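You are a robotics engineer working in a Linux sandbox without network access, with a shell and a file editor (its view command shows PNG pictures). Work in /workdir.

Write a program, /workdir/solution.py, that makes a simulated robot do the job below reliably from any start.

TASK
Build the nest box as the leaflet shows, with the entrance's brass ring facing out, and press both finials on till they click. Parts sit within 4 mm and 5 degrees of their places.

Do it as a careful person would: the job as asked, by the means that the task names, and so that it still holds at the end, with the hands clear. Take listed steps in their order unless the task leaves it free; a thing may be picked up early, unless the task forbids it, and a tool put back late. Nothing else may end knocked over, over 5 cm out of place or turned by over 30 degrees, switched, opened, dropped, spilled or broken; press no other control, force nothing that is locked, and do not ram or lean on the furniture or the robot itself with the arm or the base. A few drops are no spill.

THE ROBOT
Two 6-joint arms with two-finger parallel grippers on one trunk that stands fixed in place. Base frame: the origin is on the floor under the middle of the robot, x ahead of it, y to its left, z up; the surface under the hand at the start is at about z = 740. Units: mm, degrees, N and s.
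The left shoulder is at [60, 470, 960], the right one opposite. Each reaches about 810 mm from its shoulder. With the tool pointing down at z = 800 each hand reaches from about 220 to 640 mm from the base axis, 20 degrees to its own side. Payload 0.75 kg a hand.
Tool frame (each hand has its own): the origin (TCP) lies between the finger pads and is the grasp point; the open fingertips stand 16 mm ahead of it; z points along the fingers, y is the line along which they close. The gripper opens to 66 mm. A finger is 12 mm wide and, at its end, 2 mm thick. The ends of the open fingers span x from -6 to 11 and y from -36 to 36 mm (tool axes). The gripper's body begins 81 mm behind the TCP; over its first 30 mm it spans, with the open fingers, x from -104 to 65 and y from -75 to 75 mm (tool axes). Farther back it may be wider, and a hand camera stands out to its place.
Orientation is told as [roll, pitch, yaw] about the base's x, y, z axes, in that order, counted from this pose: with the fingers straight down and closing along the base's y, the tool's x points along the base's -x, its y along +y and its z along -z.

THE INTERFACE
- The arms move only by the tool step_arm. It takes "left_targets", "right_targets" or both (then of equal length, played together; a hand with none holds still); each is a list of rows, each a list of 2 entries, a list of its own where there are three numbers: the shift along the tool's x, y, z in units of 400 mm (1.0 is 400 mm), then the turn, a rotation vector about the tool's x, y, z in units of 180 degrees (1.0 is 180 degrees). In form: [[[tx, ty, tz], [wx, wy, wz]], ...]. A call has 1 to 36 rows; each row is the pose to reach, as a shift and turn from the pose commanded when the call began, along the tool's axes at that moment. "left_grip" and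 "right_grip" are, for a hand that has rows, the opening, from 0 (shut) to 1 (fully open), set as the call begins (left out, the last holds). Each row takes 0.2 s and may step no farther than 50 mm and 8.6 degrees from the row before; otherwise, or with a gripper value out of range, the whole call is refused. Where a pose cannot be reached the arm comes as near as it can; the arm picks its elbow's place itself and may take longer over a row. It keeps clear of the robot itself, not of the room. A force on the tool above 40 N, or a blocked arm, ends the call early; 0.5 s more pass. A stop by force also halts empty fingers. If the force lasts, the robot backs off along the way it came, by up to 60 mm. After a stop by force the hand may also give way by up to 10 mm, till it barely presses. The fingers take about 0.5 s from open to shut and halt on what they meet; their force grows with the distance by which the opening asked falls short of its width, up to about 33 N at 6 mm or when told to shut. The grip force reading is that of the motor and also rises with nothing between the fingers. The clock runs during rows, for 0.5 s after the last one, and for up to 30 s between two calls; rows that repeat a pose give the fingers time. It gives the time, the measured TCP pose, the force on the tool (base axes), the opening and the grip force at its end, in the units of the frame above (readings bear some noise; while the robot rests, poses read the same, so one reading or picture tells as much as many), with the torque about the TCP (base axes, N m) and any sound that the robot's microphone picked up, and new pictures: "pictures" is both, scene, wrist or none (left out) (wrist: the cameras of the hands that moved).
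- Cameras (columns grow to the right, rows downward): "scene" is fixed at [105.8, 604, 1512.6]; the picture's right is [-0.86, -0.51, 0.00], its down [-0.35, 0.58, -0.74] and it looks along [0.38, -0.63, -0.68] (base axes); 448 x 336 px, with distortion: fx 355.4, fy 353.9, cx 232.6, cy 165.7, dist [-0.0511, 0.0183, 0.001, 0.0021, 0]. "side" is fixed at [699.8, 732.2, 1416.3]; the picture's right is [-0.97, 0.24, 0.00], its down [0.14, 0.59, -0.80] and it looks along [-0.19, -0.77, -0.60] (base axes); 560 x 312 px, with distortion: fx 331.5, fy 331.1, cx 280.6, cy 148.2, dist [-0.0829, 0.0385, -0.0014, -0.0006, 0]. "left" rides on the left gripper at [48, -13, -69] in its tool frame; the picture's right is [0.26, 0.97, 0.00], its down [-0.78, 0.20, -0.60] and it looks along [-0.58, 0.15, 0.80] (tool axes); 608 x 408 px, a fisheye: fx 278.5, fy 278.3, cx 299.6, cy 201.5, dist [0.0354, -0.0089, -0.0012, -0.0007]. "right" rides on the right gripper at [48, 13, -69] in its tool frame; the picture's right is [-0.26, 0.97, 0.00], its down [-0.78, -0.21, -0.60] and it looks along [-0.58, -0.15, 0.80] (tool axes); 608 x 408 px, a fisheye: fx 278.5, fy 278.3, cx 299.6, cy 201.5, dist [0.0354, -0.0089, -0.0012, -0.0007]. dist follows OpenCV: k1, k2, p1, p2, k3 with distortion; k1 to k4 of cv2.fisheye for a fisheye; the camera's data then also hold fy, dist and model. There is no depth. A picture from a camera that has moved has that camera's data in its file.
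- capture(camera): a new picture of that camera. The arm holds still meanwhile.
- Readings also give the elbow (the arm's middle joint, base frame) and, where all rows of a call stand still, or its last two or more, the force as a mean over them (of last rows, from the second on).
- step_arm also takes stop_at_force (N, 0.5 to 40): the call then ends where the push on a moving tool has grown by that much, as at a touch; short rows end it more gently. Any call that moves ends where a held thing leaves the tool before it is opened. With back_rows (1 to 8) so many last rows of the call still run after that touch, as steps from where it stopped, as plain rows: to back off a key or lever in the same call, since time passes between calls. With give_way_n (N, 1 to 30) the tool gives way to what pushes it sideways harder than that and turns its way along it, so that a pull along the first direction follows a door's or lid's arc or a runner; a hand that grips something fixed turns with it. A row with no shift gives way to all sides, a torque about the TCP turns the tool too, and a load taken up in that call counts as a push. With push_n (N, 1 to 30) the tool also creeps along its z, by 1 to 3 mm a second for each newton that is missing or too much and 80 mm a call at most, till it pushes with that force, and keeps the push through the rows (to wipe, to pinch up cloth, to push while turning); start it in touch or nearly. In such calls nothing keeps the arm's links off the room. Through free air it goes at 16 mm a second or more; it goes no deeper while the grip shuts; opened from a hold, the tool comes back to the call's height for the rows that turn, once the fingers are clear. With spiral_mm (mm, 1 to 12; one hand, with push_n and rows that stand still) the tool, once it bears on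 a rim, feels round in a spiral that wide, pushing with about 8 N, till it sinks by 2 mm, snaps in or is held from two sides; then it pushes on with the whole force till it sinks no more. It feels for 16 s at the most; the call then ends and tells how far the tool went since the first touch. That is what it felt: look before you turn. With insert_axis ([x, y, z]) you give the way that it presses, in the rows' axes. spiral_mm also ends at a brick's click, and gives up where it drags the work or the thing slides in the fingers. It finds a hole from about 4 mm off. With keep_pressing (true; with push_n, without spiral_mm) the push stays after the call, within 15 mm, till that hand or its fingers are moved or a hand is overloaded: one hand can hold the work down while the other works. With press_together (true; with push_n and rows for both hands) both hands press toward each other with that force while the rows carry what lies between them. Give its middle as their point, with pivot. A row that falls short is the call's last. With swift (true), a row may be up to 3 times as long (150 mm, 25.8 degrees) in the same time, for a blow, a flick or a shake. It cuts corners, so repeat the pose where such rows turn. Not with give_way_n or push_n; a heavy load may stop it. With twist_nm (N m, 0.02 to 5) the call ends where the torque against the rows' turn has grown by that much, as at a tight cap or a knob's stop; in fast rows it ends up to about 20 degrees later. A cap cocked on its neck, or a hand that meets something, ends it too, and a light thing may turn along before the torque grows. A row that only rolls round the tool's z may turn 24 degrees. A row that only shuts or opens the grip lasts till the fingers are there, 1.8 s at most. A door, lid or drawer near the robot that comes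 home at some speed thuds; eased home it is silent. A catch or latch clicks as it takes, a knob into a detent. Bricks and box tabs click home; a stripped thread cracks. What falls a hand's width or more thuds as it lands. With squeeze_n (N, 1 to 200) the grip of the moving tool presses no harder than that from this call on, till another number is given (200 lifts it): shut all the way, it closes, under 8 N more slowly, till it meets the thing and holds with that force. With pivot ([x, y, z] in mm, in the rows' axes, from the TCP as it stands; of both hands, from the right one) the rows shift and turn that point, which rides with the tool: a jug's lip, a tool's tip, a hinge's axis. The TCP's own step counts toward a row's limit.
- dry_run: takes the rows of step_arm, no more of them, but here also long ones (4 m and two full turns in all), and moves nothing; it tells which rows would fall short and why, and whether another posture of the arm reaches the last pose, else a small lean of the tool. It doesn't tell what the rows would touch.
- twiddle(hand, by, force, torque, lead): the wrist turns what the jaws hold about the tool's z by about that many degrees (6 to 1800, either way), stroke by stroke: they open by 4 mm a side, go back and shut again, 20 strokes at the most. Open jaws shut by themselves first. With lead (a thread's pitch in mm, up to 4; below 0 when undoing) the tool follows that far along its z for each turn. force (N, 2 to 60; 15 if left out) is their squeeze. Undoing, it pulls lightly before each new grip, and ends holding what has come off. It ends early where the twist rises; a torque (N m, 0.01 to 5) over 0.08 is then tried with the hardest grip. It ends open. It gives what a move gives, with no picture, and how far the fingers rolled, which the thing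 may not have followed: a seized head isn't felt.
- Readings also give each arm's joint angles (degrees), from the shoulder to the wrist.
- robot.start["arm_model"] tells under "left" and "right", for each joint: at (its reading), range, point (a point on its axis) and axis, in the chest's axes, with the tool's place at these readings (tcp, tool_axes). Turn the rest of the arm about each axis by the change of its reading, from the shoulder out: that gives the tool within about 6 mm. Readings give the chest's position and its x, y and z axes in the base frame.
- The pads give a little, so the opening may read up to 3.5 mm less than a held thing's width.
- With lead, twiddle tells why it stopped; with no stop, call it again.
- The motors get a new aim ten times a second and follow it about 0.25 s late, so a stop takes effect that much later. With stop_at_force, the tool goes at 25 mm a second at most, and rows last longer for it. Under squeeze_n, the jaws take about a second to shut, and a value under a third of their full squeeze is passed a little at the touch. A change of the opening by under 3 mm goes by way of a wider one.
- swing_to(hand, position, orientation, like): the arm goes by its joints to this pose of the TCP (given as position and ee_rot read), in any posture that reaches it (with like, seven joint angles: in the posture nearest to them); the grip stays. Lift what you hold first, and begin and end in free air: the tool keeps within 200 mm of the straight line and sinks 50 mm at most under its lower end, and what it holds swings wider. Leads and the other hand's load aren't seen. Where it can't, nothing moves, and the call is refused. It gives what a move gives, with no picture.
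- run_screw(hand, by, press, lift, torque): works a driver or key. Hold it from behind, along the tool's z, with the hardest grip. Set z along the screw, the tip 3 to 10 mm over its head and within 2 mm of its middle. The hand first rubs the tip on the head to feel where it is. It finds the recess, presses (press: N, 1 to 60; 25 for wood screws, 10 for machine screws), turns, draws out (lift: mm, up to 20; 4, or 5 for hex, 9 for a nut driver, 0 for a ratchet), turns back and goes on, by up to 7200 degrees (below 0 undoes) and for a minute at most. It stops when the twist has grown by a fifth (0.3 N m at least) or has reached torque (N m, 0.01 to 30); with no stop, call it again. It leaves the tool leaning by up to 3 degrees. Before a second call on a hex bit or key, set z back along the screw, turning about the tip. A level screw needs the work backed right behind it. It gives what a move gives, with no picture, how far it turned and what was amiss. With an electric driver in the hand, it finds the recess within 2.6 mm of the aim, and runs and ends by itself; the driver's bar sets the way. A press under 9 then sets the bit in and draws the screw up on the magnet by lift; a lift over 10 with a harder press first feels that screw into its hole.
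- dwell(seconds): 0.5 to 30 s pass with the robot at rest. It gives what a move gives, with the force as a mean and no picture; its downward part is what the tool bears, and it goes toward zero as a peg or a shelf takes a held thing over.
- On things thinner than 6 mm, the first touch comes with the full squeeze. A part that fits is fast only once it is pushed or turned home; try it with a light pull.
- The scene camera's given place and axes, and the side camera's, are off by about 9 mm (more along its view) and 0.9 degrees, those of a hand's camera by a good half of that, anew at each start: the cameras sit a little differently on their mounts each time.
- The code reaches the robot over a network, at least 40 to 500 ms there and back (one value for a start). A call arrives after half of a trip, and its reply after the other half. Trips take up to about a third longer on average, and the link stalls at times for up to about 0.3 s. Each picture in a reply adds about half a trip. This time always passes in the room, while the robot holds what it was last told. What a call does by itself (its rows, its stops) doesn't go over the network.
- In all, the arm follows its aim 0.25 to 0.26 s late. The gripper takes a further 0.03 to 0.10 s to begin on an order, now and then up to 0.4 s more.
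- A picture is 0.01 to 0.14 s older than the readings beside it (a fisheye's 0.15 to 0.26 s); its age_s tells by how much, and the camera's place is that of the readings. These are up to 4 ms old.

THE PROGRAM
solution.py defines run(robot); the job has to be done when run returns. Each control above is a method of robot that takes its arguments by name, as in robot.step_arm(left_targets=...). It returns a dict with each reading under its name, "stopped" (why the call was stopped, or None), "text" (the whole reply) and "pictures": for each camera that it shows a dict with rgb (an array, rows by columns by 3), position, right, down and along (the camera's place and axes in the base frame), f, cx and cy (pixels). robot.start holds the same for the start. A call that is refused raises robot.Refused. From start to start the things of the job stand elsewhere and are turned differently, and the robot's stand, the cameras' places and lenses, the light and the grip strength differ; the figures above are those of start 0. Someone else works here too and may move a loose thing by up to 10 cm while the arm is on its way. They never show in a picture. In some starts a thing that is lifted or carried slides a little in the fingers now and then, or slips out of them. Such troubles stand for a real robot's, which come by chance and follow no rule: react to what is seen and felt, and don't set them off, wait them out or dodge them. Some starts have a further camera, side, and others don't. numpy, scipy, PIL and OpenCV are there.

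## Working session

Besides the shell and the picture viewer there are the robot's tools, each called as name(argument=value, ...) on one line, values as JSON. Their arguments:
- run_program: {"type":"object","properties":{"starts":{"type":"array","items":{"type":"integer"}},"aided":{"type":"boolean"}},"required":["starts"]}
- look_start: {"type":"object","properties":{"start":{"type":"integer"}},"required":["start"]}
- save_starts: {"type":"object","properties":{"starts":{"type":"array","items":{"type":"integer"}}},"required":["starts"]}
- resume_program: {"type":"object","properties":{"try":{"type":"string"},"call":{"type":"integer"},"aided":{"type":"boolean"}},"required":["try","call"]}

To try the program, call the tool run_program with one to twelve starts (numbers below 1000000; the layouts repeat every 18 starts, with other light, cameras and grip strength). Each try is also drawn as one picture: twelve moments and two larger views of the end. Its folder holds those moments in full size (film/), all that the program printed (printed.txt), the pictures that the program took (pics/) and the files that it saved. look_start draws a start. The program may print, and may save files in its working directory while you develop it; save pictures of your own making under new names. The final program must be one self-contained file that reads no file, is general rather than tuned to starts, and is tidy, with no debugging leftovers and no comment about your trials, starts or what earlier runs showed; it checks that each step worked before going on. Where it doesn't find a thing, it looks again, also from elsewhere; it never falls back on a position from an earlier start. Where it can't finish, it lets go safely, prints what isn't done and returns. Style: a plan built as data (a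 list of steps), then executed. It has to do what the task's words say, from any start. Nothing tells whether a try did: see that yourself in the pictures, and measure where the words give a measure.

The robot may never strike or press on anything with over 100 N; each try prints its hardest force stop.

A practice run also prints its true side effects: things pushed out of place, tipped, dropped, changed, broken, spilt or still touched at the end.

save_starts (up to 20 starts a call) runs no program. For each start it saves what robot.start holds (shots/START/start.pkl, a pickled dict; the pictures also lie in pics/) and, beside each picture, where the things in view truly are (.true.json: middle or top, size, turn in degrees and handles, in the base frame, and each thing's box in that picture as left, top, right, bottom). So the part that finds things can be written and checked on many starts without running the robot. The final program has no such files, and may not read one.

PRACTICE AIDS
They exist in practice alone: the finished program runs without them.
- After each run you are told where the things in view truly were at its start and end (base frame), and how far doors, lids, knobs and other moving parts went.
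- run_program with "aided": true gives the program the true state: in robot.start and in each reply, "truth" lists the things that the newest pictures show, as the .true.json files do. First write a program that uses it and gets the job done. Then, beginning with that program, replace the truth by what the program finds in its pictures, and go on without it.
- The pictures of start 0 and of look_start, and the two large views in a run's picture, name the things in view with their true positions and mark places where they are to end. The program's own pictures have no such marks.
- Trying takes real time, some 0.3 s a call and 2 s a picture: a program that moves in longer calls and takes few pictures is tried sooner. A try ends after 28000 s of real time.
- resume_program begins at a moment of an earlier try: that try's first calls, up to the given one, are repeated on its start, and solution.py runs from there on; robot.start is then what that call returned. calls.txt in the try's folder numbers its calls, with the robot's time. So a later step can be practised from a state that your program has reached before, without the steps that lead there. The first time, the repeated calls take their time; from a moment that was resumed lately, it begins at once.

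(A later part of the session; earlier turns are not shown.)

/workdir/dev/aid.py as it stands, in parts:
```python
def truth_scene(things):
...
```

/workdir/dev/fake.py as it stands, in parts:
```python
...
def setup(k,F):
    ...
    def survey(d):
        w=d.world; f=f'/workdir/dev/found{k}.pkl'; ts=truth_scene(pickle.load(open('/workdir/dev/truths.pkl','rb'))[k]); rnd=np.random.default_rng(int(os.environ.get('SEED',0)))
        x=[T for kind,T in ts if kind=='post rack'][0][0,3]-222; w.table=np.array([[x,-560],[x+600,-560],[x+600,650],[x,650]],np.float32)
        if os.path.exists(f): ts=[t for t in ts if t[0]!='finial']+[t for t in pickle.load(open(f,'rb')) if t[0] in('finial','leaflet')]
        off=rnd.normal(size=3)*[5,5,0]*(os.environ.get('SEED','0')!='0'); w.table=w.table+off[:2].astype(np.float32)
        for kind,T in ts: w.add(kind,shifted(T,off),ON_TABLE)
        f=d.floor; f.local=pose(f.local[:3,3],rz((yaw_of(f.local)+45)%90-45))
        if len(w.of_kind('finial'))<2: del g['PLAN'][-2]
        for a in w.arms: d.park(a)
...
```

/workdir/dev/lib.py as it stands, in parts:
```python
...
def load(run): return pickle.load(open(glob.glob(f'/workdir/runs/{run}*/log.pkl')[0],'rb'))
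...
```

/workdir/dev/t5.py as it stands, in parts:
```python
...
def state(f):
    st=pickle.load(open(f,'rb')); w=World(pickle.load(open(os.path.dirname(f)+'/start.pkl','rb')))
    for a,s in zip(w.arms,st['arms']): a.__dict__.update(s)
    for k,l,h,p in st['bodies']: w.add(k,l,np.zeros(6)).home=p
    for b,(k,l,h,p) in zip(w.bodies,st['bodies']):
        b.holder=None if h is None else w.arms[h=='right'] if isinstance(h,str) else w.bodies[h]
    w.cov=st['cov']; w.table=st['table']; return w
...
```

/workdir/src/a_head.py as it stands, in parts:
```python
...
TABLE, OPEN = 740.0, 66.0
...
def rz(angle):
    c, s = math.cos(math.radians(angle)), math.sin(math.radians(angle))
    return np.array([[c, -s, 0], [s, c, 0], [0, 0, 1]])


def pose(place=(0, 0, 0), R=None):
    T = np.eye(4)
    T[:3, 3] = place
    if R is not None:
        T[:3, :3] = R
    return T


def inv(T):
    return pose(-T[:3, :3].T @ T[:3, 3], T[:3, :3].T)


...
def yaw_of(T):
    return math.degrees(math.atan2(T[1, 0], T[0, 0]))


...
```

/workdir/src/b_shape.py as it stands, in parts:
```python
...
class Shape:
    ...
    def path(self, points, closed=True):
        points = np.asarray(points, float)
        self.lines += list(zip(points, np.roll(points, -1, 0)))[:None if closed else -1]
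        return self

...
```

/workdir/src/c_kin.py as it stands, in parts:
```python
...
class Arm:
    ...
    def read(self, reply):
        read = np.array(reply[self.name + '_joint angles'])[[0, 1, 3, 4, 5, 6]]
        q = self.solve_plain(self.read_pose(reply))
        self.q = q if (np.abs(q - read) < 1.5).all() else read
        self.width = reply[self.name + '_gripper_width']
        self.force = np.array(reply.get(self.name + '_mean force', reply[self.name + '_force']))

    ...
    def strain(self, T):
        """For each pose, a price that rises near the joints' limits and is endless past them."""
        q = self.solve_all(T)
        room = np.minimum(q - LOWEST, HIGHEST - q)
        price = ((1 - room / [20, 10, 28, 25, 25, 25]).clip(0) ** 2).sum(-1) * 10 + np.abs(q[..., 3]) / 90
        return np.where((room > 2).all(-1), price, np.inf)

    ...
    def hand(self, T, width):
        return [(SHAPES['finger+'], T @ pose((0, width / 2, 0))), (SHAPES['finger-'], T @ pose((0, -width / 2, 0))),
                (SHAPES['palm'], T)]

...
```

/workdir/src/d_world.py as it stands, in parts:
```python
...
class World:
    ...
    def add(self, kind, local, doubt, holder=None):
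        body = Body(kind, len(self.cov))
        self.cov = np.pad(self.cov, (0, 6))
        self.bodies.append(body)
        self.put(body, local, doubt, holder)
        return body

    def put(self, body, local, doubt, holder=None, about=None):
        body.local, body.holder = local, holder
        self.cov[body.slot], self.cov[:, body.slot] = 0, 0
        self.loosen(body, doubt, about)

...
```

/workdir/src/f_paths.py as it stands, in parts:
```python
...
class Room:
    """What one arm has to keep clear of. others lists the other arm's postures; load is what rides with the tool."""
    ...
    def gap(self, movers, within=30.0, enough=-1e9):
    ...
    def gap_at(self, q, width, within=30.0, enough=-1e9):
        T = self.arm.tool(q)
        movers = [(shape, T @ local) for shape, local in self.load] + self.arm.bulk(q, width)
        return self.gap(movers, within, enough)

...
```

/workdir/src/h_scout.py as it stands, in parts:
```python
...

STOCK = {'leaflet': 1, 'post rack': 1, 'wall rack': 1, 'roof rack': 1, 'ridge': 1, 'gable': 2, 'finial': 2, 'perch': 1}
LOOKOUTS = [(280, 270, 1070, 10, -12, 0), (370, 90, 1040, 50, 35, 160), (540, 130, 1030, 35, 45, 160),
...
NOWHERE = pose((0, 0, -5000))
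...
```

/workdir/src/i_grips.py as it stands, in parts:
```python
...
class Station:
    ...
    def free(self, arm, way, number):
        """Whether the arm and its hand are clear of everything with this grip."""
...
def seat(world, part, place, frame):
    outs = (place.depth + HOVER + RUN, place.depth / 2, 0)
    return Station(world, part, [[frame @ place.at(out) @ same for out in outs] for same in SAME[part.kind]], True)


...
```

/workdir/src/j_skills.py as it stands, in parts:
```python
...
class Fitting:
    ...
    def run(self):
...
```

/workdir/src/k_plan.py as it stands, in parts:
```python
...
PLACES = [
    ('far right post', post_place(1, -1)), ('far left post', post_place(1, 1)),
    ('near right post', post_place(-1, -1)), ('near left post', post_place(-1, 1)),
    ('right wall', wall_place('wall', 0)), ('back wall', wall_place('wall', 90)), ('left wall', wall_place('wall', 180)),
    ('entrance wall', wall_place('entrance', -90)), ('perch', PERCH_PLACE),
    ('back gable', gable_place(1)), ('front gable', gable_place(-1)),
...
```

View /workdir/runs/017_start36/film.png

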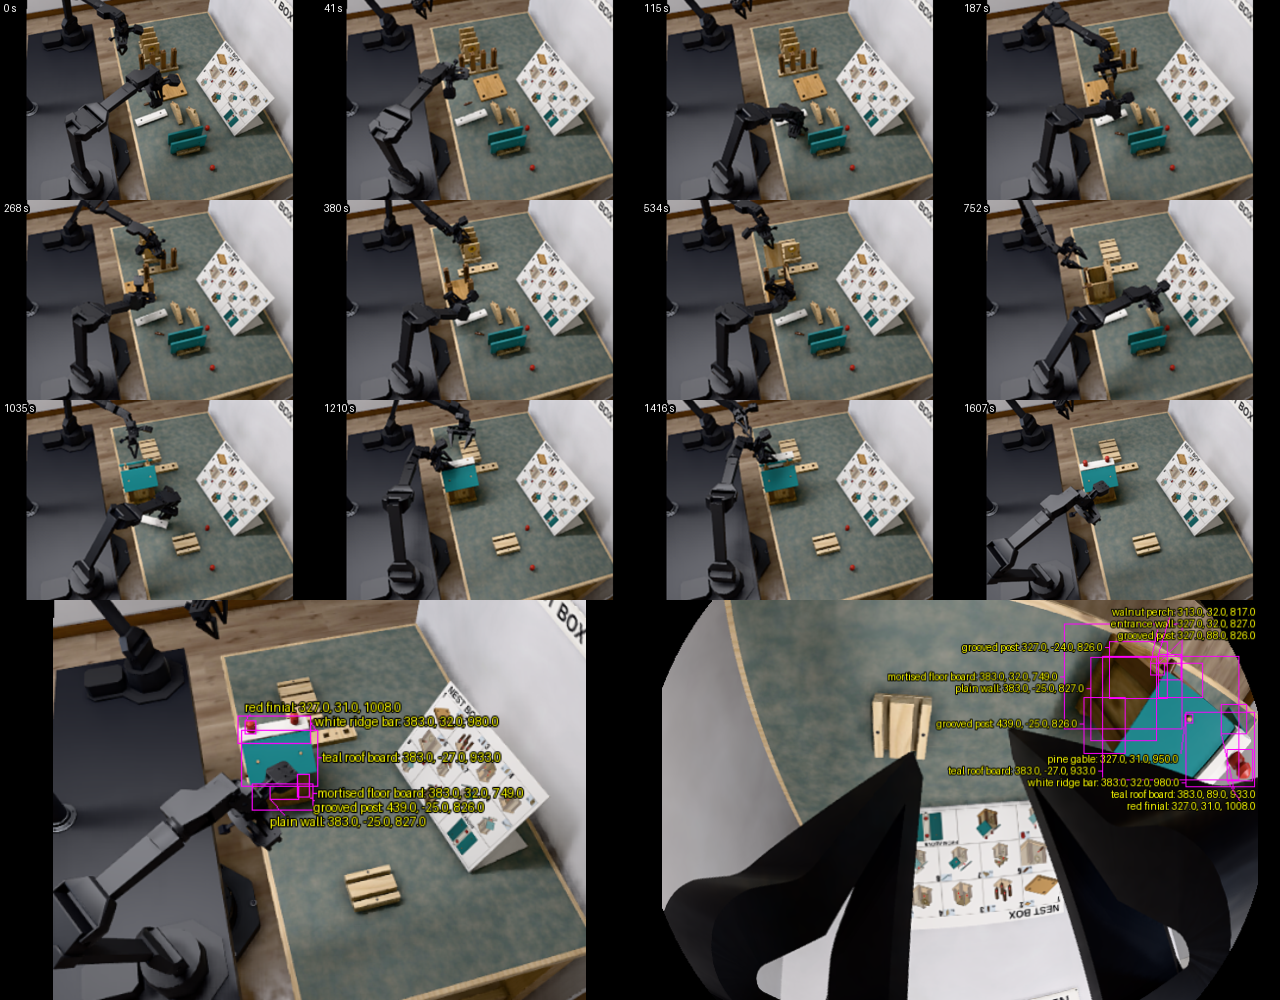

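```bash
cd /workdir; mkdir -p bak; cp -r src bak/src17; cd runs; awk '$1>=381 && $1<=425' 017_start36/notes.txt | cut -c1-170; echo ...; awk '$1>=546 && $1<=583' 017_start36/notes.txt | cut -c1-170; echo; awk '$1>=352 && $1<=375' 017_start46/notes.txt | cut -c1-170
```

```text
381 MOVED 0.95 [2.  1.3 0.  0.  0.  0.6]
381 FIT ridge 5.3 right [ 398.  -181.3  751. ] z [-0.6  0.4 -0.7] [28.9  0.  21.6]
384   sighted 0.83 387 [-0.1 -0.1  0.   0.  -0.   0.1]
386   at grip 0.41 1.66
387   width 44.6 32.3
392   held 0.66 [-0.6  0.2 -2.2  0.5  0.1 -0.4] 44.6
395   watched 0.91 [-0.5 -1.2 32.6 -0.6 -0.   0.1] [ 0.  -1.  -0.2]
396   hover (0.46, -4.06)
397   felt [ 0.1 -0.8 23.5  0.3  0.1 -0. ]
398   held 0.65 [-0.7  0.3 -2.2  0.7  0.  -0.6] 44.6
398   tap [ 0.3 -0.8 23.9  0.  -0.2 -0.1] IN
399   in -1.0 [ 0.8  0.1  4.2 -0.  -0.4  0.1] [1.9 8.4 8.8]
400   push 4 [ 0.9  0.1  3.8 -0.3 -1.   0.4] [-3.1 -4.9  8.6] 44.5
401   push 7 [ 0.9 -0.1  3.7 -0.4 -1.1  0.4] [ 2.8 17.4 21.4] 44.5
403   watched 0.85 [-0.3 -0.3  3.5 -0.4 -0.7  0.5] 
404   held 0.68 [-0.5  0.3 -2.1  0.4  0.3 -0.5] 44.5
404   seated [-0.2 -0.   3.7 -0.2 -0.8  0.5] False
406   held 0.68 [-0.6  0.2 -2.2  0.5  0.2 -0.5] 44.6
409   watched 0.96 [ 0.4  1.4 38.7 -0.   0.3  0.1] 
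410   hover (0.97, -5.59)
411   felt [ 0.4  0.1 24.6  0.3  0.1 -0.1]
412   held 0.67 [-0.7  0.3 -2.2  0.6  0.1 -0.6] 44.6
412   tap [ 0.5  0.1 25.7  0.3 -0.1 -0.1] IN
413   in -1.0 [ 1.1  0.7  4.2  0.1 -0.5  0.3] [1.1 8.  9.4]
414   push 4 [ 1.3  0.5  3.8 -0.1 -0.7  0.5] [ 0.4  2.5 10.9] 44.6
415   push 7 [ 0.7  0.5  3.6 -0.4 -0.8  0.6] [ 3.  11.4 17.3] 44.6
417   watched 0.86 [ 0.1  0.5  4.  -0.4 -0.7  0.6] 
418   held 0.65 [-0.5  0.3 -2.   0.3  0.4 -0.4] 44.6
418   seated [ 0.5  0.6  3.8 -0.2 -0.6  0.6] False
420   held 0.7 [-0.6  0.1 -2.1  0.4  0.3 -0.3] 44.6
424   watched 0.74 [ 1.5  0.2 40.1 -0.3 -0.1 -0.6] [-0.4 -0.9 -0.3]
425   hover (0.92, -2.78)
...
546    poor wall:18/28
546 MOVED 0.85 [ 0.3 -0.3 -0.  -0.  -0.  -0. ]
546 FIT ridge 5.4 right [ 397.5 -181.2  751. ] z [-0.6  0.4 -0.7] [ 3.9  0.  21.6]
548   sighted 0.92 365 [-0.1  0.1  0.   0.   0.   0. ]
550   at grip 0.74 -0.45
551   width 44.5 31.7
555   held 0.68 [ 0.3  0.  -1.1 -0.1  0.1  0.2] 44.6
558   watched 0.95 [ 0.  -0.1 35.5 -0.6 -0.3  0.2] [ 0.  -1.  -0.2]
559   hover (0.33, -4.21)
560   felt [-1.   0.1 22.5 -0.   0.2  0. ]
561   held 0.73 [ 0.3  0.  -1.  -0.1  0.1  0.2] 44.6
561   tap [-1.7  0.1 22.5  0.   0.3 -0.1] IN
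562   in -1.0 [-1.1  0.3  2.2  0.4 -0.1  0.1] [1.3 8.1 8.2]
563   push 4 [-0.9  0.1  1.8  0.3 -0.6  0.2] [ 1.1  6.1 12.8] 44.6
564   push 7 [-0.9  0.2  1.7  0.4 -0.9  0.2] [ 4.7 19.5 20.6] 44.6
566   watched 0.88 [-0.3 -0.   2.3  0.  -1.1  0.3] 
567   held 0.61 [ 0.3  0.  -1.2  0.2 -0.1  0.2] 44.6
567   seated [-0.7 -0.2  2.2  0.1 -1.1  0.4] False
569   held 0.73 [ 0.2 -0.  -1.  -0.1  0.   0.3] 44.5
572   watched 0.97 [ 1.   1.5 41.8  0.2 -0.5  0.4] 
573   hover (0.5, -4.53)
574   felt [-0.2  0.2 23.1 -0.3 -0.3  0.1]
575   held 0.72 [ 0.2 -0.1 -1.1 -0.  -0.1  0.3] 44.5
575   tap [-0.7  0.2 23.2 -0.2 -0.1 -0.1] IN
576   in -1.0 [-0.4  0.6  2.7 -0.  -0.3  0.1] [1.1 7.8 8.2]
577   push 4 [-0.2  0.6  2.2 -0.2 -0.5  0.3] [ 3.   7.3 11.5] 44.8
578   push 7 [-0.5  0.5  1.8 -0.4 -0.7  0.4] [ 2.9 13.8 18.9] 44.8
580   watched 0.89 [-0.   0.7  2.2 -0.9 -0.8  0.4] 
580   seated [-0.   0.7  2.2 -0.9 -0.8  0.4] True
583 DONE 0.65 [ 0.9  0.4  0.1 -0.6 -0.   0.2]
583 STEP 15
583 KEPT k15 time 1472.0
583 FIT finial 2.2 right [ 622.9 -511.1  756.5] z [ 0.4  0.6 -0.7] [-1.8 -3.1 20.8]

352 DONE 0.99 [-1.9 -0.2  1.   0.1 -0.   0.4]
352 STEP 14
352 KEPT k14 time 843.0
352 FIT ridge 4.9 right [ 380.7 -203.2  751. ] z [-0.   0.7 -0.7] [-3.9  0.  21.6]
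354   sighted 0.55 379 [ 0. -0. -0.  0. -0.  0.]
356   at grip 1.29 -0.53
357   width 44.8 33.2
362   held 0.7 [ 0.  -0.5 -0.2 -1.4 -0.5  0.6] 44.8
365   watched 0.9 [-0.4  0.8 36.7 -0.2  0.  -0.1] [-0.  -1.  -0.2]
366   hover (0.63, -5.04)
367   felt [-0.6  0.8 23.5  0.3  0.2 -0. ]
368   held 0.74 [ 0.1 -0.5 -0.2 -1.4 -0.5  0.7] 44.8
368   tap [-0.2  0.7 23.9  0.5  0.1 -0.1] IN
369   in -1.0 [ 0.3  0.9  1.7  0.6 -0.3  0.1] [1.3 5.6 8.6]
370   push 4 [ 0.4  0.8  1.2  0.6 -0.4 -0.1] [-1.9 -6.3  8.1] 44.8
372   watched 0.82 [-0.   0.2  0.8 -1.4 -0.2 -0.6] 
372   seated [-0.   0.2  0.8 -1.4 -0.2 -0.6] True
375 DONE 0.57 [-0.1 -0.1  0.  -1.1 -0.2  0.4]
375 STEP 15
375 KEPT k15 time 900.1
375 FIT finial 2.0 right [ 309.5 -129.8  756.5] z [-0.7  0.2 -0.7] [ 3.4 -0.9 20.8]
```

```bash
cd /workdir/runs; cut -c1-170 017_start49/notes.txt | awk '$1>=19'
```

```text
19 votes [-150.4 -250.1  -99.8    0. ] [-126.3    0.  -115.6 -241.9] [   0.  -118.3 -202.   -83.7] [ -97.9 -154.5  -56.6    0. ] [61.  -0.7] [-3.7  0. ] [-0.2  0. ] [6.2 
19 STEP 0
19 KEPT k0 time 41.6
19 SITE [380.  30.]
19 MOVE gable right 0.04 [ 3.  0. 50.] [ 366.2 -125.4  791.5] [ 340. -210.] 90.0
22   sighted 0.88 267 [ 0.  -0.1  0.  -0.  -0.   0. ]
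24   at grip 1.54 1.24
25   width 23.3 24.4
28   held 0.95 [ 1.4  0.  -1.7  0.3  0.7  0.4] 23.3
30   down [ 1.5  2.2 -0.2  0.2 -0.4  0.1]
34 MOVED 0.93 [ 1.6  1.2 -0.   0.  -0.  -0.6]
34 MOVE finial left 0.17 [ 4.3 -2.5 20. ] [340.   85.7 756.5] [310. 480.] 45.0
38   sighted 0.61 106 [ 0.  -0.   0.  -0.   0.  -0.3]
40   at grip 1.27 0.24
41   width 20.3 24.0
46   held 0.83 [ 1.2 -0.1 -2.3 -0.4  0.3 -0.1] 20.3
48   down [-0.6 -0.9 -0.9 -0.1  0.4 -0. ]
52 MOVED 0.74 [-0.4 -1.1 -0.   0.  -0.  -0.2]
52 MOVE perch left 0.11 [-16.   0.  12.] [350.6  12.9 746.6] [520. 480.] -30.0
56   sighted 0.88 86 [ 0.   0.1  0.  -0.   0.  -0.4]
58   at grip 1.31 -0.8
59   width 11.8 23.7
63   held 0.86 [-1.7 -0.2  0.6  0.   0.8  0.2] 11.8
65   down [ 0.4  0.1  1.6  0.2 -0.2 -0.1]
69 MOVED 0.82 [ 0.  -1.1 -0.  -0.  -0.  -1.5]
69 DRAG right 0.07 [-59. -72.  26.]
71    poor floor:3/231
71   sighted 0.69 223 [-23.4   2.8   0.    0.    0.   -1.3]
71 TROUBLE things have been moved
71 SITE [380.  30.]
71 DRAG right 0.04 [-53. -72.  26.]
74    poor floor:10/338
74   sighted 0.1 338 [ 0. -0.  0.  0. -0.  0.]
76   at grip 0.57 -7.16
77   at grip 3.57 -7.22
78   at grip 0.92 -6.69
79   at grip 6.3 -6.88
80   width 22.4 0.0
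82 TROUBLE the fingers did not get hold of the floor
82 SITE [380.  30.]
82 DRAG right 0.04 [-53. -72.  26.]
84    poor floor:22/339
84   sighted 0.22 339 [ 0.  0.  0.  0. -0.  0.]
86   at grip 2.77 -6.97
87   at grip 2.77 -6.73
88   at grip 2.87 -6.92
89   at grip 2.29 -6.66
90   width 22.9 0.0
92 TROUBLE the fingers did not get hold of the floor
92 SITE [380.  30.]
92 DRAG right 0.04 [-59. -72.  26.]
95    poor floor:32/230
95   sighted 0.32 230 [-0.  0. -0.  0.  0.  0.]
97   at grip 3.63 -7.17
98   at grip 3.74 -7.34
99   at grip 3.25 -6.89
100   at grip 5.1 -6.68
101   width 22.6 0.0
103 TROUBLE the fingers did not get hold of the floor
103 KEPT last time 294.0
```

```bash
cd /workdir; cat dev/mont.py; ls runs/017_start49/o*.jpg | tr '\n' ' '; python - <<'E'
import cv2,numpy as np
ims=[cv2.resize(cv2.imread(f'/workdir/runs/017_start49/o{n:04d}.jpg'),None,fx=.72,fy=.72,interpolation=cv2.INTER_AREA) for n in (56,69,71,74)]
cv2.imwrite('/workdir/v/m.png',np.vstack([np.hstack(ims[:2]),np.hstack(ims[2:])]))
E
```

```text
import sys
from PIL import Image, ImageDraw
def mont(files, out, cols=3, scale=1.0, crop=None):
    ims=[Image.open(f).convert('RGB') for f in files]
    if crop: ims=[i.crop(crop) for i in ims]
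    w=int(max(i.width for i in ims)*scale); h=int(max(i.height for i in ims)*scale)
    W=Image.new('RGB',(w*cols,h*((len(ims)+cols-1)//cols)))
    for k,(i,f) in enumerate(zip(ims,files)):
        i=i.resize((int(i.width*scale),int(i.height*scale)),Image.LANCZOS)
        ImageDraw.Draw(i).text((3,3),f.split('/')[-1],fill=(255,255,0))
        W.paste(i,((k%cols)*w,(k//cols)*h))
    W.save(out)
if __name__=='__main__':
    mont(sys.argv[4:],sys.argv[1],int(sys.argv[2]),float(sys.argv[3]))
runs/017_start49/o0022.jpg runs/017_start49/o0028.jpg runs/017_start49/o0034.jpg runs/017_start49/o0038.jpg runs/017_start49/o0046.jpg runs/017_start49/o0052.jpg runs/017_start49/o0056.jpg runs/017_start49/o0063.jpg runs/017_start49/o0069.jpg runs/017_start49/o0071.jpg runs/017_start49/o0074.jpg runs/017_start49/o0084.jpg runs/017_start49/o0095.jpg 
```

View /workdir/v/m.png

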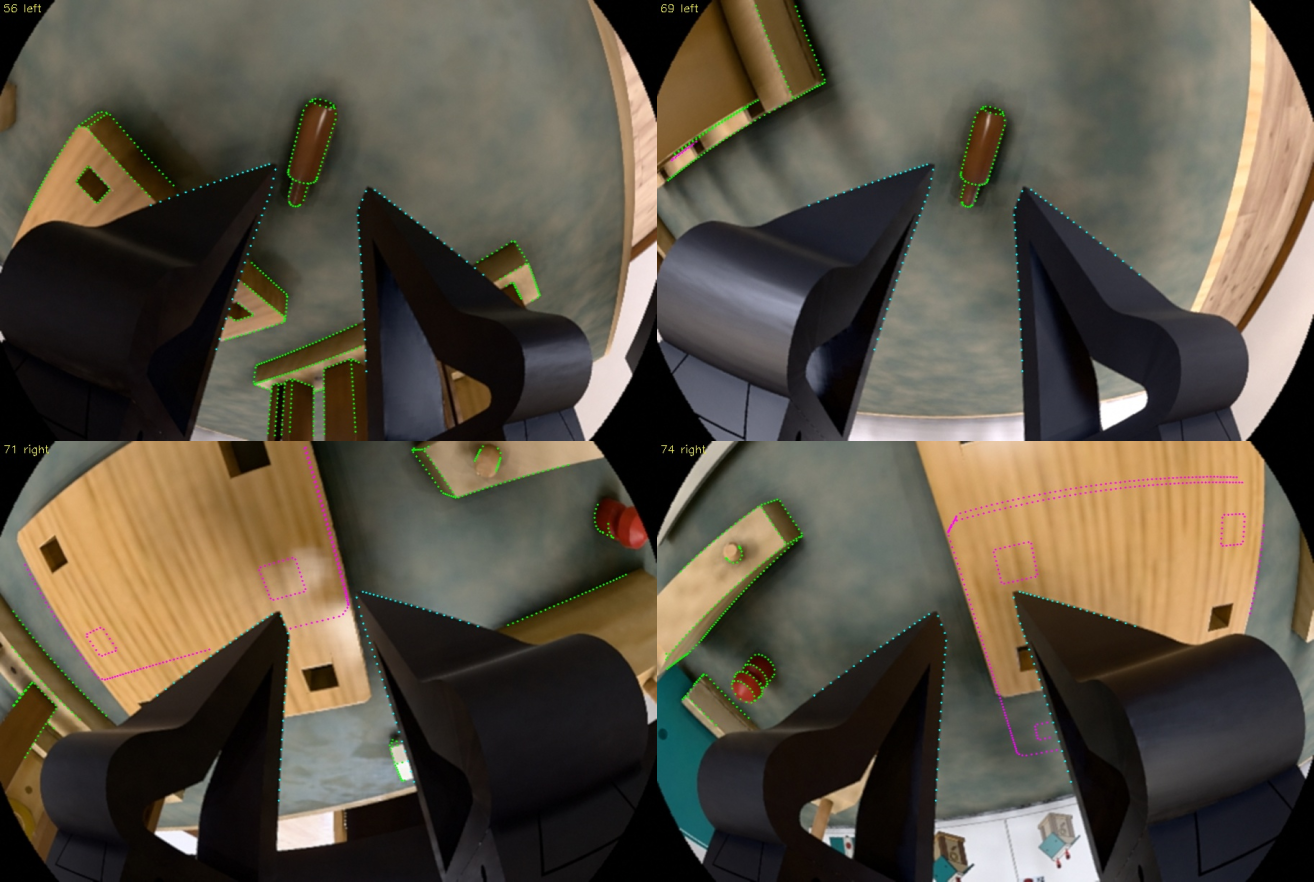

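```bash
cd /workdir; python - <<'E'
import cv2,numpy as np,pickle,sys
sys.path.insert(0,'dev')
log=pickle.load(open('/workdir/runs/017_start36/log.pkl','rb'))
ims=[]
for n in (384,392,395,403):
    o=cv2.imread(f'/workdir/runs/017_start36/o{n:04d}.jpg')
    ims.append(cv2.resize(o,None,fx=.72,fy=.72,interpolation=cv2.INTER_AREA))
cv2.imwrite('/workdir/v/m.png',np.vstack([np.hstack(ims[:2]),np.hstack(ims[2:])]))
E
```

```text
(no output)
```

View /workdir/v/m.png

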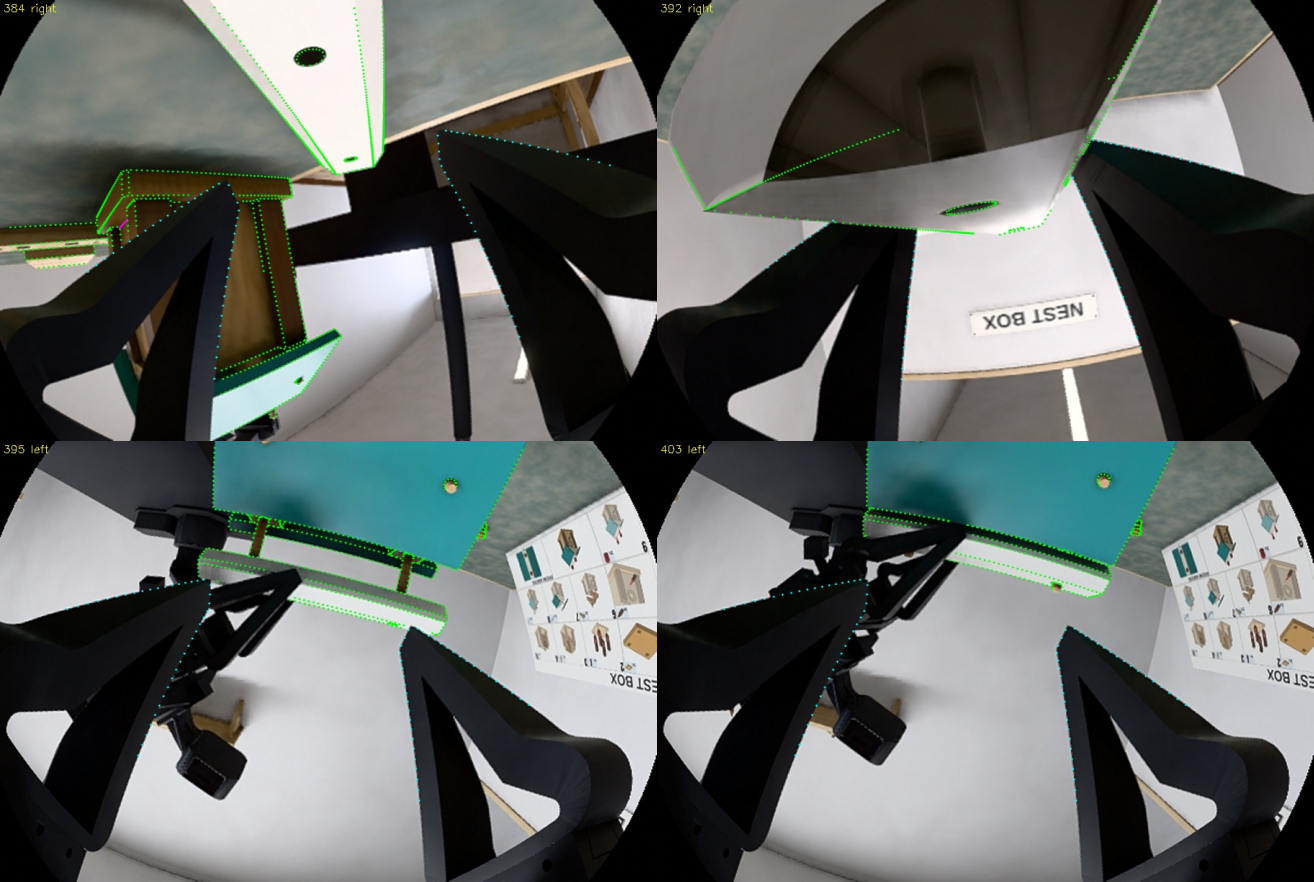

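```bash
cd /workdir/dev; cat > t11.py <<'E'
from t5 import *
tr=pickle.load(open('/workdir/dev/truths.pkl','rb'))
for k in range(18):
    ts=truth_scene(tr[k]); g=lambda n:[T for kind,T in ts if kind==n][0]
    print(k,'edge',round(g('post rack')[0,3]-222),'postrack y',round(g('post rack')[1,3]),'floor',g('floor')[:2,3],round((yaw_of(g('floor'))+45)%90-45),'roof',g('roof rack')[:2,3],'perch',g('perch')[:2,3],round(yaw_of(g('perch'))))
w=state('/tmp/fk/start0/k0.pkl'); w.bodies=[b for b in w.bodies if b.kind=='floor']; fl=w.bodies[0]; fl.local=pose((500,0,TABLE))
FREE=[]
for name,place in PLACES:
    part=w.add(place.kind,NOWHERE,np.ones(6)); st=seat(w,part,place,fl.pose()); room=Room(w,w.arms[0],[part],others=()); ok=[]
    for way in range(1 if place.kind=='finial' else len(st.ways)):
        for n,g in enumerate(st.grips):
            if g.loose: continue
            wd=5 if place.kind=='roof' else g.loosed
            if all(room.gap(h[:2],2.,.8)>=.8 and room.gap(h[2:],9.,8.)>=8 for h in [w.arms[0].hand(T,wd) for T in st.tools[way,:,n]]): ok.append((inv(fl.pose())@st.tools[way,:,n],g.price))
    FREE.append((np.array([o[0] for o in ok]),np.array([o[1] for o in ok]))); w.put(part,place.T,np.ones(6),fl); part.home=place.T
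    print(name,len(ok),end='; ')
pickle.dump(FREE,open('/tmp/free.pkl','wb'))
E
python t11.py; cat > t12.py <<'E'
from t5 import *
w=state('/tmp/fk/start0/k0.pkl'); FREE=pickle.load(open('/tmp/free.pkl','rb'))
print(' '*14,' '.join('%7s'%''.join(x[0] for x in n.split()) for n,_ in PLACES))
for x,y in ((365,35),(415,35),(415,0),(415,-60),(415,85)):
  for yaw in (-45,-30,-15,0,15,30,45):
    S=pose((x,y,TABLE),rz(yaw)); out=[]
    for T,p in FREE:
        out.append('/'.join('%3.0f'%min(99,(a.strain(S@T).max(1)+p).min()) for a in w.arms).replace('99',' -'))
    print('%4d %4d %4d'%(x,y,yaw),' '.join(out))
E
echo; python t12.py
```

```text
0 edge 303 postrack y 165 floor [560.  15.] 4 roof [ 540. -360.] perch [418.91 -62.75] 8
1 edge 203 postrack y 265 floor [530. 131.] 1 roof [ 440. -260.] perch [303.63 -35.77] -32
2 edge 253 postrack y 215 floor [558.  54.] -14 roof [ 490. -310.] perch [415.93 -38.9 ] 7
3 edge 253 postrack y 315 floor [564. 160.] -7 roof [ 490. -210.] perch [346.22 172.34] -24
4 edge 353 postrack y 215 floor [539.  56.] 7 roof [ 590. -310.] perch [406.99  76.69] -2
5 edge 253 postrack y 265 floor [517. 137.] -7 roof [ 490. -260.] perch [349.71 137.36] -31
6 edge 252 postrack y 215 floor [485.  88.] 11 roof [ 490. -310.] perch [294.56  74.78] 18
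7 edge 253 postrack y 215 floor [534.  71.] -10 roof [ 490. -310.] perch [289.99  -8.69] 2
8 edge 303 postrack y 215 floor [567.  66.] -13 roof [ 540. -310.] perch [398.95 -20.06] 6
9 edge 302 postrack y 115 floor [534. -32.] 15 roof [ 540. -410.] perch [401.46  20.08] 20
10 edge 253 postrack y 165 floor [434.   2.] 4 roof [ 490. -360.] perch [311.89 -62.59] 9
11 edge 253 postrack y 215 floor [458.  52.] 10 roof [ 490. -310.] perch [363.22 -75.34] 24
12 edge 253 postrack y 215 floor [464.  25.] -1 roof [ 490. -310.] perch [357.99 159.31] 2
13 edge 202 postrack y 165 floor [506. -10.] -10 roof [ 440. -360.] perch [366.55  17.9 ] 33
14 edge 252 postrack y 215 floor [553.  80.] -3 roof [ 490. -310.] perch [367.91 -59.75] 8
15 edge 253 postrack y 215 floor [452.  37.] -2 roof [ 490. -310.] perch [316.83  51.28] -11
16 edge 203 postrack y 165 floor [523.  -9.] 9 roof [ 440. -360.] perch [289.65  -2.52] 16
17 edge 303 postrack y 165 floor [489.   0.] 0 roof [ 540. -360.] perch [375.98 -20.63] -4
far right post 52; far left post 43; near right post 43; near left post 34; right wall 384; back wall 384; left wall 384; entrance wall 192; perch 32; back gable 52; front gable 52; left roof board 104; right roof board 88; ridge bar 124; back finial 227; front finial 224; 
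                   frp     flp     nrp     nlp      rw      bw      lw      ew       p      bg      fg     lrb     rrb      rb      bf      ff
 365   35  -45   0/  0   0/  2   0/  0   0/  -   0/  4   -/  1   1/  -   0/  2   1/  2   -/  0   0/  1   1/  1   1/  4   0/  -   1/  1   0/  2
 365   35  -30   1/  0   0/  6   0/  0   0/  5   1/  -  11/  3   0/  -   0/  2   0/  2   3/  1   0/  0   1/  1   1/  7   1/  -   1/  1   0/  1
 365   35  -15   1/  0   0/  -   0/  0   0/  2   1/  3   3/  2   0/  -   0/  1   0/  1   1/  1   0/  0   -/  1   1/  4   1/ 12   1/  2   0/  1
 365   35    0   1/  1   0/  -   0/  0   0/  1   4/  1   1/  3   0/  -   0/  1   0/  0   1/  1   0/  1   6/  0   1/  4   1/  3   1/  2   0/  1
 365   35   15   1/  1   0/  3   0/  0   0/  1   -/  1   1/ 12   0/  9   0/  1   0/  0   1/  3   0/  1   5/  1   1/ 11   2/  2   1/  2   0/  1
 365   35   30   0/  1   0/  2   0/  0   0/  1   -/  1   0/  -   0/  3   0/  1   0/  0   0/ 10   0/  1   7/  1   1/  -   7/  1   1/  1   1/  1
 365   35   45   0/  2   0/  2   0/  0   0/  0   -/  1   1/  -   0/  2   0/  4   2/  0   0/  -   0/  1   6/  1   1/  8   4/  1   0/  1   1/  1
 415   35  -45   1/  0   0/  -   0/  0   0/  -   1/  -   -/  3   0/  -   2/  3   0/  2   -/  1   1/  1   1/  1   2/  4   0/  -   2/  2   0/  2
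 415   35  -30   1/  0   0/  -   0/  0   0/  -   2/  -   -/  2   0/  -   1/  3   0/  2  11/  1   0/  1   4/  1   1/  6   1/  -   2/  2   0/  2
 415   35  -15   2/  1   1/  -   0/  0   0/  -   3/  6  10/  5   1/  -   1/  2   0/  1   3/  2   0/  1   -/  1   1/  4   1/  -   2/  1   0/  1
 415   35    0   2/  1   0/  -   1/  0   0/  5   7/  2   3/ 10   1/  -   1/  1   0/  1   1/  3   0/  1   5/  1   0/  4   1/  4   1/  2   0/  1
 415   35   15   1/  1   0/  6   0/  0   0/  1   -/  1   1/  -   1/  -   1/  2   0/  0   1/  6   0/  1   5/  1   1/  -   3/  2   1/  3   1/  1
 415   35   30   2/  1   0/  3   0/  0   0/  1   -/  2   1/  -   2/  4   0/  4   1/  0   0/  -   0/  1   5/  1   1/  -   -/  2   1/  4   1/  1
 415   35   45   0/  1   0/  5   1/  0   0/  0   -/  3   0/  -   2/  3   1/  -   2/  0   0/  -   0/  6   6/  1   1/  7   -/  1   1/  4   1/  1
 415    0  -45   1/  0   2/  3   0/  0   0/  9   3/  7   -/  2   2/  -   7/  3   0/  2   -/  0   3/  1   2/  1   2/  5   1/  -   1/  1   1/  1
 415    0  -30   2/  0   1/  8   0/  0   0/  3   3/  8   -/  3   1/  -   2/  2   0/  2   -/  1   1/  0   -/  1   1/  5   1/  -   1/  1   1/  1
 415    0  -15   3/  0   1/  -   1/  0   0/  1   5/  2   -/  2   1/  -   1/  1   0/  1   4/  1   1/  0   -/  1   1/  4   1/  6   2/  2   1/  1
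 415    0    0   3/  1   1/  7   1/  0   0/  1   -/  1   5/  5   1/  -   1/  1   0/  0   2/  2   1/  1   4/  0   0/  4   2/  2   2/  2   1/  1
 415    0   15   2/  1   0/  3   1/  0   0/  1   -/  1   2/  -   2/  5   1/  1   1/  0   1/  4   0/  1   4/  1   1/  -   6/  1   2/  2   1/  1
 415    0   30   1/  1   0/  2   2/  0   0/  0   -/  1   3/  -   8/  3   2/  2   2/  0   1/  -   0/  1   5/  1   1/  -   -/  1   1/  1   1/  1
 415    0   45   2/  2   0/  1   1/  0   0/  0   -/  2   2/  -   7/  3   3/  7   2/  0   0/  -   1/  3   5/  1   1/  3   -/  1   1/  1   1/  1
 415  -60  -45   5/  0   5/  0   0/  0   0/  0   8/  1   -/  0   3/  -   -/  0   0/  2   -/  0  11/  0   8/  1   4/  7   2/  -   8/  1   1/  1
 415  -60  -30   5/  0   2/  0   1/  0   0/  0   9/  1   -/  1   2/  -   7/  0   0/  0   -/  0   2/  0   -/  1   2/  6   2/  5   4/  1   1/  1
 415  -60  -15   -/  0   2/  2   2/  0   0/  0   -/  0   -/  1   3/  -   3/  1   0/  0  10/  1   1/  0   -/  1   3/  5   3/  2   4/  1   1/  0
 415  -60    0   8/  0   1/  2   2/  0   0/  0   -/  0   -/  2   4/  3   2/  0   1/  0   3/  1   1/  0   4/  1   1/  7   6/  1   4/  1   2/  0
 415  -60   15   5/  0   1/  1   3/  0   0/  0   -/  1   5/  6   -/  1   2/  0   1/  0   2/  2   1/  0   4/  1   2/ 12   -/  1   2/  1   2/  0
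 415  -60   30   7/  0   0/  1   7/  0   0/  0   -/  0   5/  -   -/  1   4/  0   2/  0   1/  8   1/  0   9/  1   2/  1   -/  0   1/  1   1/  0
 415  -60   45   5/  0   0/  0   5/  0   0/  0   -/  0   3/  -   -/  0   8/  1   8/  1   1/  -   3/  0   4/  1   2/  2   -/  0   2/  1   2/  0
 415   85  -45   0/  0   0/  -   0/  1   0/  -   0/  -   -/  7   1/  -   0/  6   1/  -   -/  2   0/  3   1/  6   1/  5   0/  -   1/  2   0/  3
 415   85  -30   1/  0   0/  -   0/  0   0/  -   1/  -   -/  9   0/  -   0/  9   1/  2   5/  4   0/  3   1/  8   1/  -   0/  -   1/  3   0/  2
 415   85  -15   1/  1   0/  -   0/  0   0/  -   1/  -   4/  8   0/  -   0/  6   0/  1   1/  2   0/  2   3/  5   1/  4   1/  -   1/  4   0/  1
 415   85    0   1/  2   0/  -   0/  1   0/  -   2/  9   1/  -   0/  -   0/  4   0/  1   1/  4   0/  1   9/  3   1/  4   1/ 12   1/  4   0/  2
 415   85   15   1/  2   0/  -   0/  1   0/  4   6/  4   1/  -   0/  -   0/  5   0/  1   1/  -   0/  2   5/  2   1/ 12   1/  4   1/  4   0/  2
 415   85   30   0/  4   0/ 10   0/  1   0/  1   -/  5   1/  -   0/  -   0/  -   0/  0   0/  -   0/  3   6/  4   1/  -   2/  3   1/  5   0/  2
 415   85   45   0/  7   0/  8   0/  0   0/  1   -/  7   1/  -   0/  6   0/  -   1/  0   0/  -   0/  -   7/  9   1/  9   8/  2   0/  -   1/  2
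```

```bash
cd /workdir/dev; cat > replay.py <<'E'
"""feeds the logged replies of a run to a build of the program"""
from lib import *
import shutil
class Over(BaseException): pass
class Replay:
    class Refused(Exception): pass
    def __init__(s,run,upto=10**9): s.log=load(run); s.start=s.log[0][2]; s.n=0; s.upto=upto
    def __getattr__(s,name):
        def f(**kw):
            s.n+=1
            if s.n>=min(len(s.log),s.upto): raise Over
            assert s.log[s.n][0]==name,(s.n,name,s.log[s.n][0])
            return s.log[s.n][2]
        return f
def build(src='/workdir/src'):
    m=types.ModuleType('prog'); sys.modules['prog']=m
    for f in sorted(glob.glob(src+'/[a-y]_*.py')): exec(compile(open(f).read(),f,'exec'),m.__dict__)
    m.note=lambda *a:None
    return m
E
cat > t13.py <<'E'
from replay import *
m=build('/workdir/bak/src17'); R=Replay('017_start38',321)
route=m.Room.route
def r2(room,start,goal,width):
    try: return route(room,start,goal,width)
    except m.Trouble:
        pickle.dump((room,start,goal,width),open('/tmp/route38.pkl','wb')); print(start,goal,room.gap_at(start,width),room.gap_at(goal,width)); raise Over
m.Room.route=r2
try: m.run(R)
except Over: print('over',R.n)
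E
time python t13.py; awk '$1>=310 && $1<=330' ../runs/017_start38/notes.txt | cut -c1-170
```

```text
[16.66 23.94 89.45  2.06 66.98 16.66] [52.66 35.12 61.16 36.19 50.32 38.05] 15.428148137463932 -2.922066263452429
over 319
310   watched 0.9 [ 1.7 -0.7 -0.1 -0.3 -0.7  0.3] 
310   seated [ 1.7 -0.7 -0.1 -0.3 -0.7  0.3] True
313 DONE 0.9 [ 0.2 -1.   0.3 -0.3 -0.1 -0.1]
313 STEP 12
313 KEPT k12 time 769.3
313 FIT roof 0.6 right [ 490.3 -337.   802.5] z [ 0. -0. -1.] [  3.   0. 106.]
315   sighted 0.91 241 [ 0. -0. -0.  0. -0.  0.]
317   at grip 0.74 -0.27
318   width 9.5 33.0
319 TROUBLE no free way for the right arm
321   held 0.98 [-0.9  0.1 -0.3 -1.1  0.9  0.2] 9.5
323   down [ -9.4  -4.8 -19.8  -0.5   2.4  -0.4]
328 MOVED 0.82 [-8.4  0.3 -0.  -0.   0.  -0.1]
328 FIT roof 1.2 right [ 498.7 -337.3  802.6] z [ 0. -0. -1.] [  3.   0. 114.]
330   sighted 0.87 223 [-0.1  0.1 -0.   0.  -0.  -0. ]
real	2m8.365s
user	2m8.532s
sys	0m0.871s
```

```bash
cd /workdir/dev; for k in 1 7 12 16; do python t5.py /tmp/fk/start$k/k9.pkl 8 5; done; python t5.py /tmp/fk/start9/k1.pkl 0 6 4; python t5.py /tmp/fk/start3/k5.pkl 4 6 3
```

```text
site [400.  60.]
part [296. -31. 747.] -32.0 63
r 0.4 [-19.   0.   4.] z [ 24.  25. -94.] q [ 70.  40.  76. -11.  45.  78.] | palm-post | f-post,palm-post
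r 0.4 [-19.   0.   4.] z [ 24.  25. -94.] q [  70.   40.   77.  -12.   45. -101.] | palm-beam,palm-post | f-post,palm-entrance,palm-post,palm-wall
l 0.4 [-19.   0.   4.] z [ 24.   0. -97.] q [ 67.  29.  95. -17.  51.  77.] | palm-post | palm-post
l 0.4 [-19.   0.   4.] z [ 24.   0. -97.] q [  67.   29.   96.  -17.   51. -103.] | palm-beam,palm-post | 
l 0.5 [-19.   0.   4.] z [ 24.  25. -94.] q [ 69.  38.  80. -19.  71.  75.] | palm-post | f-post,palm-post
site [410.  20.]
part [281.  -9. 747.] 2.0 63
r 0.5 [-19.   0.   4.] z [ 24.  25. -94.] q [ 67.  35.  87. -11.  40.  76.] | palm-beam,palm-entrance,palm-post,palm-wall | f-post,palm-post
l 0.5 [-19.   0.   4.] z [ 24.  -0. -97.] q [ 67.  36.  83. -16.  57.  75.] | palm-beam,palm-entrance,palm-post,palm-wall | palm-post
r 0.5 [-19.   0.   4.] z [ 24.  -0. -97.] q [  70.   43.   71.  -15.   62. -104.] | palm-beam | 
l 0.5 [-19.   0.   4.] z [ 24.  -0. -97.] q [  68.   36.   84.  -16.   56. -104.] | palm-beam | 
r 0.5 [-19.   0.   4.] z [ 24.  25. -94.] q [  67.   34.   88.  -12.   39. -103.] | palm-beam | f-post,palm-entrance,palm-post,palm-wall
site [350.  40.]
part [349. 159. 747.] 2.0 38
l 1.8 [-19.   0.   4.] z [ 24.  -0. -97.] q [ 74.  30.  95. -17.  53.  83.] | palm-entrance,palm-post,palm-wall | palm-post
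l 1.8 [-19.   0.   4.] z [ 24.  25. -94.] q [ 75.  39.  79. -18.  74.  80.] | palm-entrance,palm-post,palm-wall | f-post,palm-post
l 1.9 [-19.   0.   4.] z [ 24.  -0. -97.] q [ 74.  30.  95. -17.  53. -96.] | palm-entrance,palm-post,palm-wall | 
l 1.9 [-19.   0.   4.] z [ 24.  25. -94.] q [ 76.  39.  80. -18.  73. -99.] | palm-entrance,palm-post,palm-wall | f-post,palm-entrance,palm-post,palm-wall
l 2.8 [-19.   0.   4.] z [ 59.  40. -70.] q [ 84.  47.  74. -39.  86. -93.] | palm-beam,palm-entrance,palm-post,palm-wall | f-beam,palm-beam,palm-post
site [400.  30.]
part [281.  -5. 747.] 16.0 62
r 0.4 [-19.   0.   4.] z [ 24.  25. -94.] q [ 68.  35.  85. -12.  41.  78.] | palm-beam,palm-entrance,palm-post,palm-wall | f-post,palm-post
r 0.4 [-19.   0.   4.] z [ 24.  25. -94.] q [  69.   35.   86.  -12.   40. -101.] | palm-beam | f-post,palm-entrance,palm-post,palm-wall
l 0.5 [-19.   0.   4.] z [ 24.   0. -97.] q [ 68.  34.  87. -16.  55.  77.] | palm-beam,palm-entrance,palm-post,palm-wall | palm-post
l 0.5 [-19.   0.   4.] z [ 24.   0. -97.] q [  69.   34.   88.  -16.   55. -102.] | palm-beam | 
r 0.6 [-19.   0.   4.] z [ 24.   0. -97.] q [  71.   44.   69.  -15.   64. -103.] | palm-beam | 
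site [370. -10.]
part [427. 115. 828.] -90.0 0
part [492. 115. 828.] 90.0 14
l 2.5 [  0.   0. 106.] z [  0. -59. -81.] q [ 48.  46.  56.  29.  54. 126.] | palm-wall | palm-post
l 2.7 [  0.   0. 106.] z [  0. -74. -67.] q [ 46.  43.  67.  48.  43. -72.] | palm-entrance | 
l 2.7 [  0.   0. 106.] z [  0. -74. -67.] q [ 46.  42.  68.  49.  43. 106.] | palm-entrance,palm-wall | palm-post
l 3.0 [  0.   0. 106.] z [  0. -59. -81.] q [ 49.  47.  54.  28.  55. -53.] | palm-entrance | 
l 4.1 [  0.   0. 106.] z [  0. -87. -50.] q [ 44.  42.  75.  75.  40. -97.] | palm-entrance,palm-wall | palm-post
l 4.1 [  0.   0. 106.] z [  0. -87. -50.] q [44. 42. 76. 76. 40. 81.] | palm-entrance,palm-wall | palm-post
part [557. 115. 828.] 0.0 6
l 5.6 [  0.   0. 106.] z [ 87.   0. -50.] q [ 71.  54.  52. -64.  66. -85.] | palm-entrance,palm-wall | 
l 5.9 [  0.   0. 106.] z [ 87.   0. -50.] q [ 71.  54.  51. -64.  66.  94.] | palm-entrance,palm-wall | 
l 7.1 [  0.   0. 106.] z [ 95.   0. -31.] q [ 72.  56.  55. -79.  68. 106.] | f-entrance,palm-entrance,palm-wall | 
l 7.4 [  0.   0. 106.] z [ 74.   0. -67.] q [ 69.  55.  45. -48.  68. -98.] | palm-entrance,palm-wall | 
l 7.4 [  0.   0. 106.] z [ 95.   0. -31.] q [ 73.  57.  55. -79.  68. -73.] | f-entrance,palm-entrance,palm-wall | 
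l 8.1 [  0.   0. 106.] z [ 74.   0. -67.] q [ 68.  55.  43. -48.  69.  81.] | palm-entrance | 
part [622. 115. 828.] -90.0 0
site [390.  30.]
part [460. 455. 818.] 0.0 3
l 15.9 [  0.   0. 119.] z [ 59.   0. -81.] q [  68.   41.   38.  -33.   86. -114.] |  | f-post
l 17.7 [ 12.   0. 119.] z [ 59.   0. -81.] q [  69.   39.   41.  -33.   85. -113.] |  | f-post
l 21.5 [ 12.   0. 127.] z [ 59.   0. -81.] q [  69.   40.   39.  -33.   87. -114.] |  | f-post
part [460. 505. 818.] 0.0 2
l 16.0 [  0.   0. 119.] z [ 59.   0. -81.] q [  68.   41.   38.  -33.   86. -114.] |  | f-post
l 18.0 [ 12.   0. 119.] z [ 59.   0. -81.] q [  69.   39.   41.  -33.   85. -113.] |  | f-post
part [460. 555. 818.] 0.0 46
l 6.6 [  0.   0. 119.] z [ 87.   0. -50.] q [ 73.  35.  62. -61.  72. -92.] |  | f-post
l 7.4 [-12.   0. 119.] z [ 87.   0. -50.] q [ 75.  34.  63. -61.  73. -91.] |  | f-post
l 7.5 [ 12.   0. 119.] z [ 87.   0. -50.] q [ 72.  35.  61. -60.  71. -94.] |  | f-post,palm-post
l 8.1 [  0.   0. 127.] z [ 87.   0. -50.] q [ 73.  34.  61. -60.  73. -94.] |  | f-post
l 8.7 [-12.   0. 127.] z [ 87.   0. -50.] q [ 75.  34.  62. -60.  74. -93.] |  | f-post
l 9.1 [ 12.   0. 127.] z [ 87.   0. -50.] q [ 72.  35.  59. -60.  72. -95.] |  | f-post
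```

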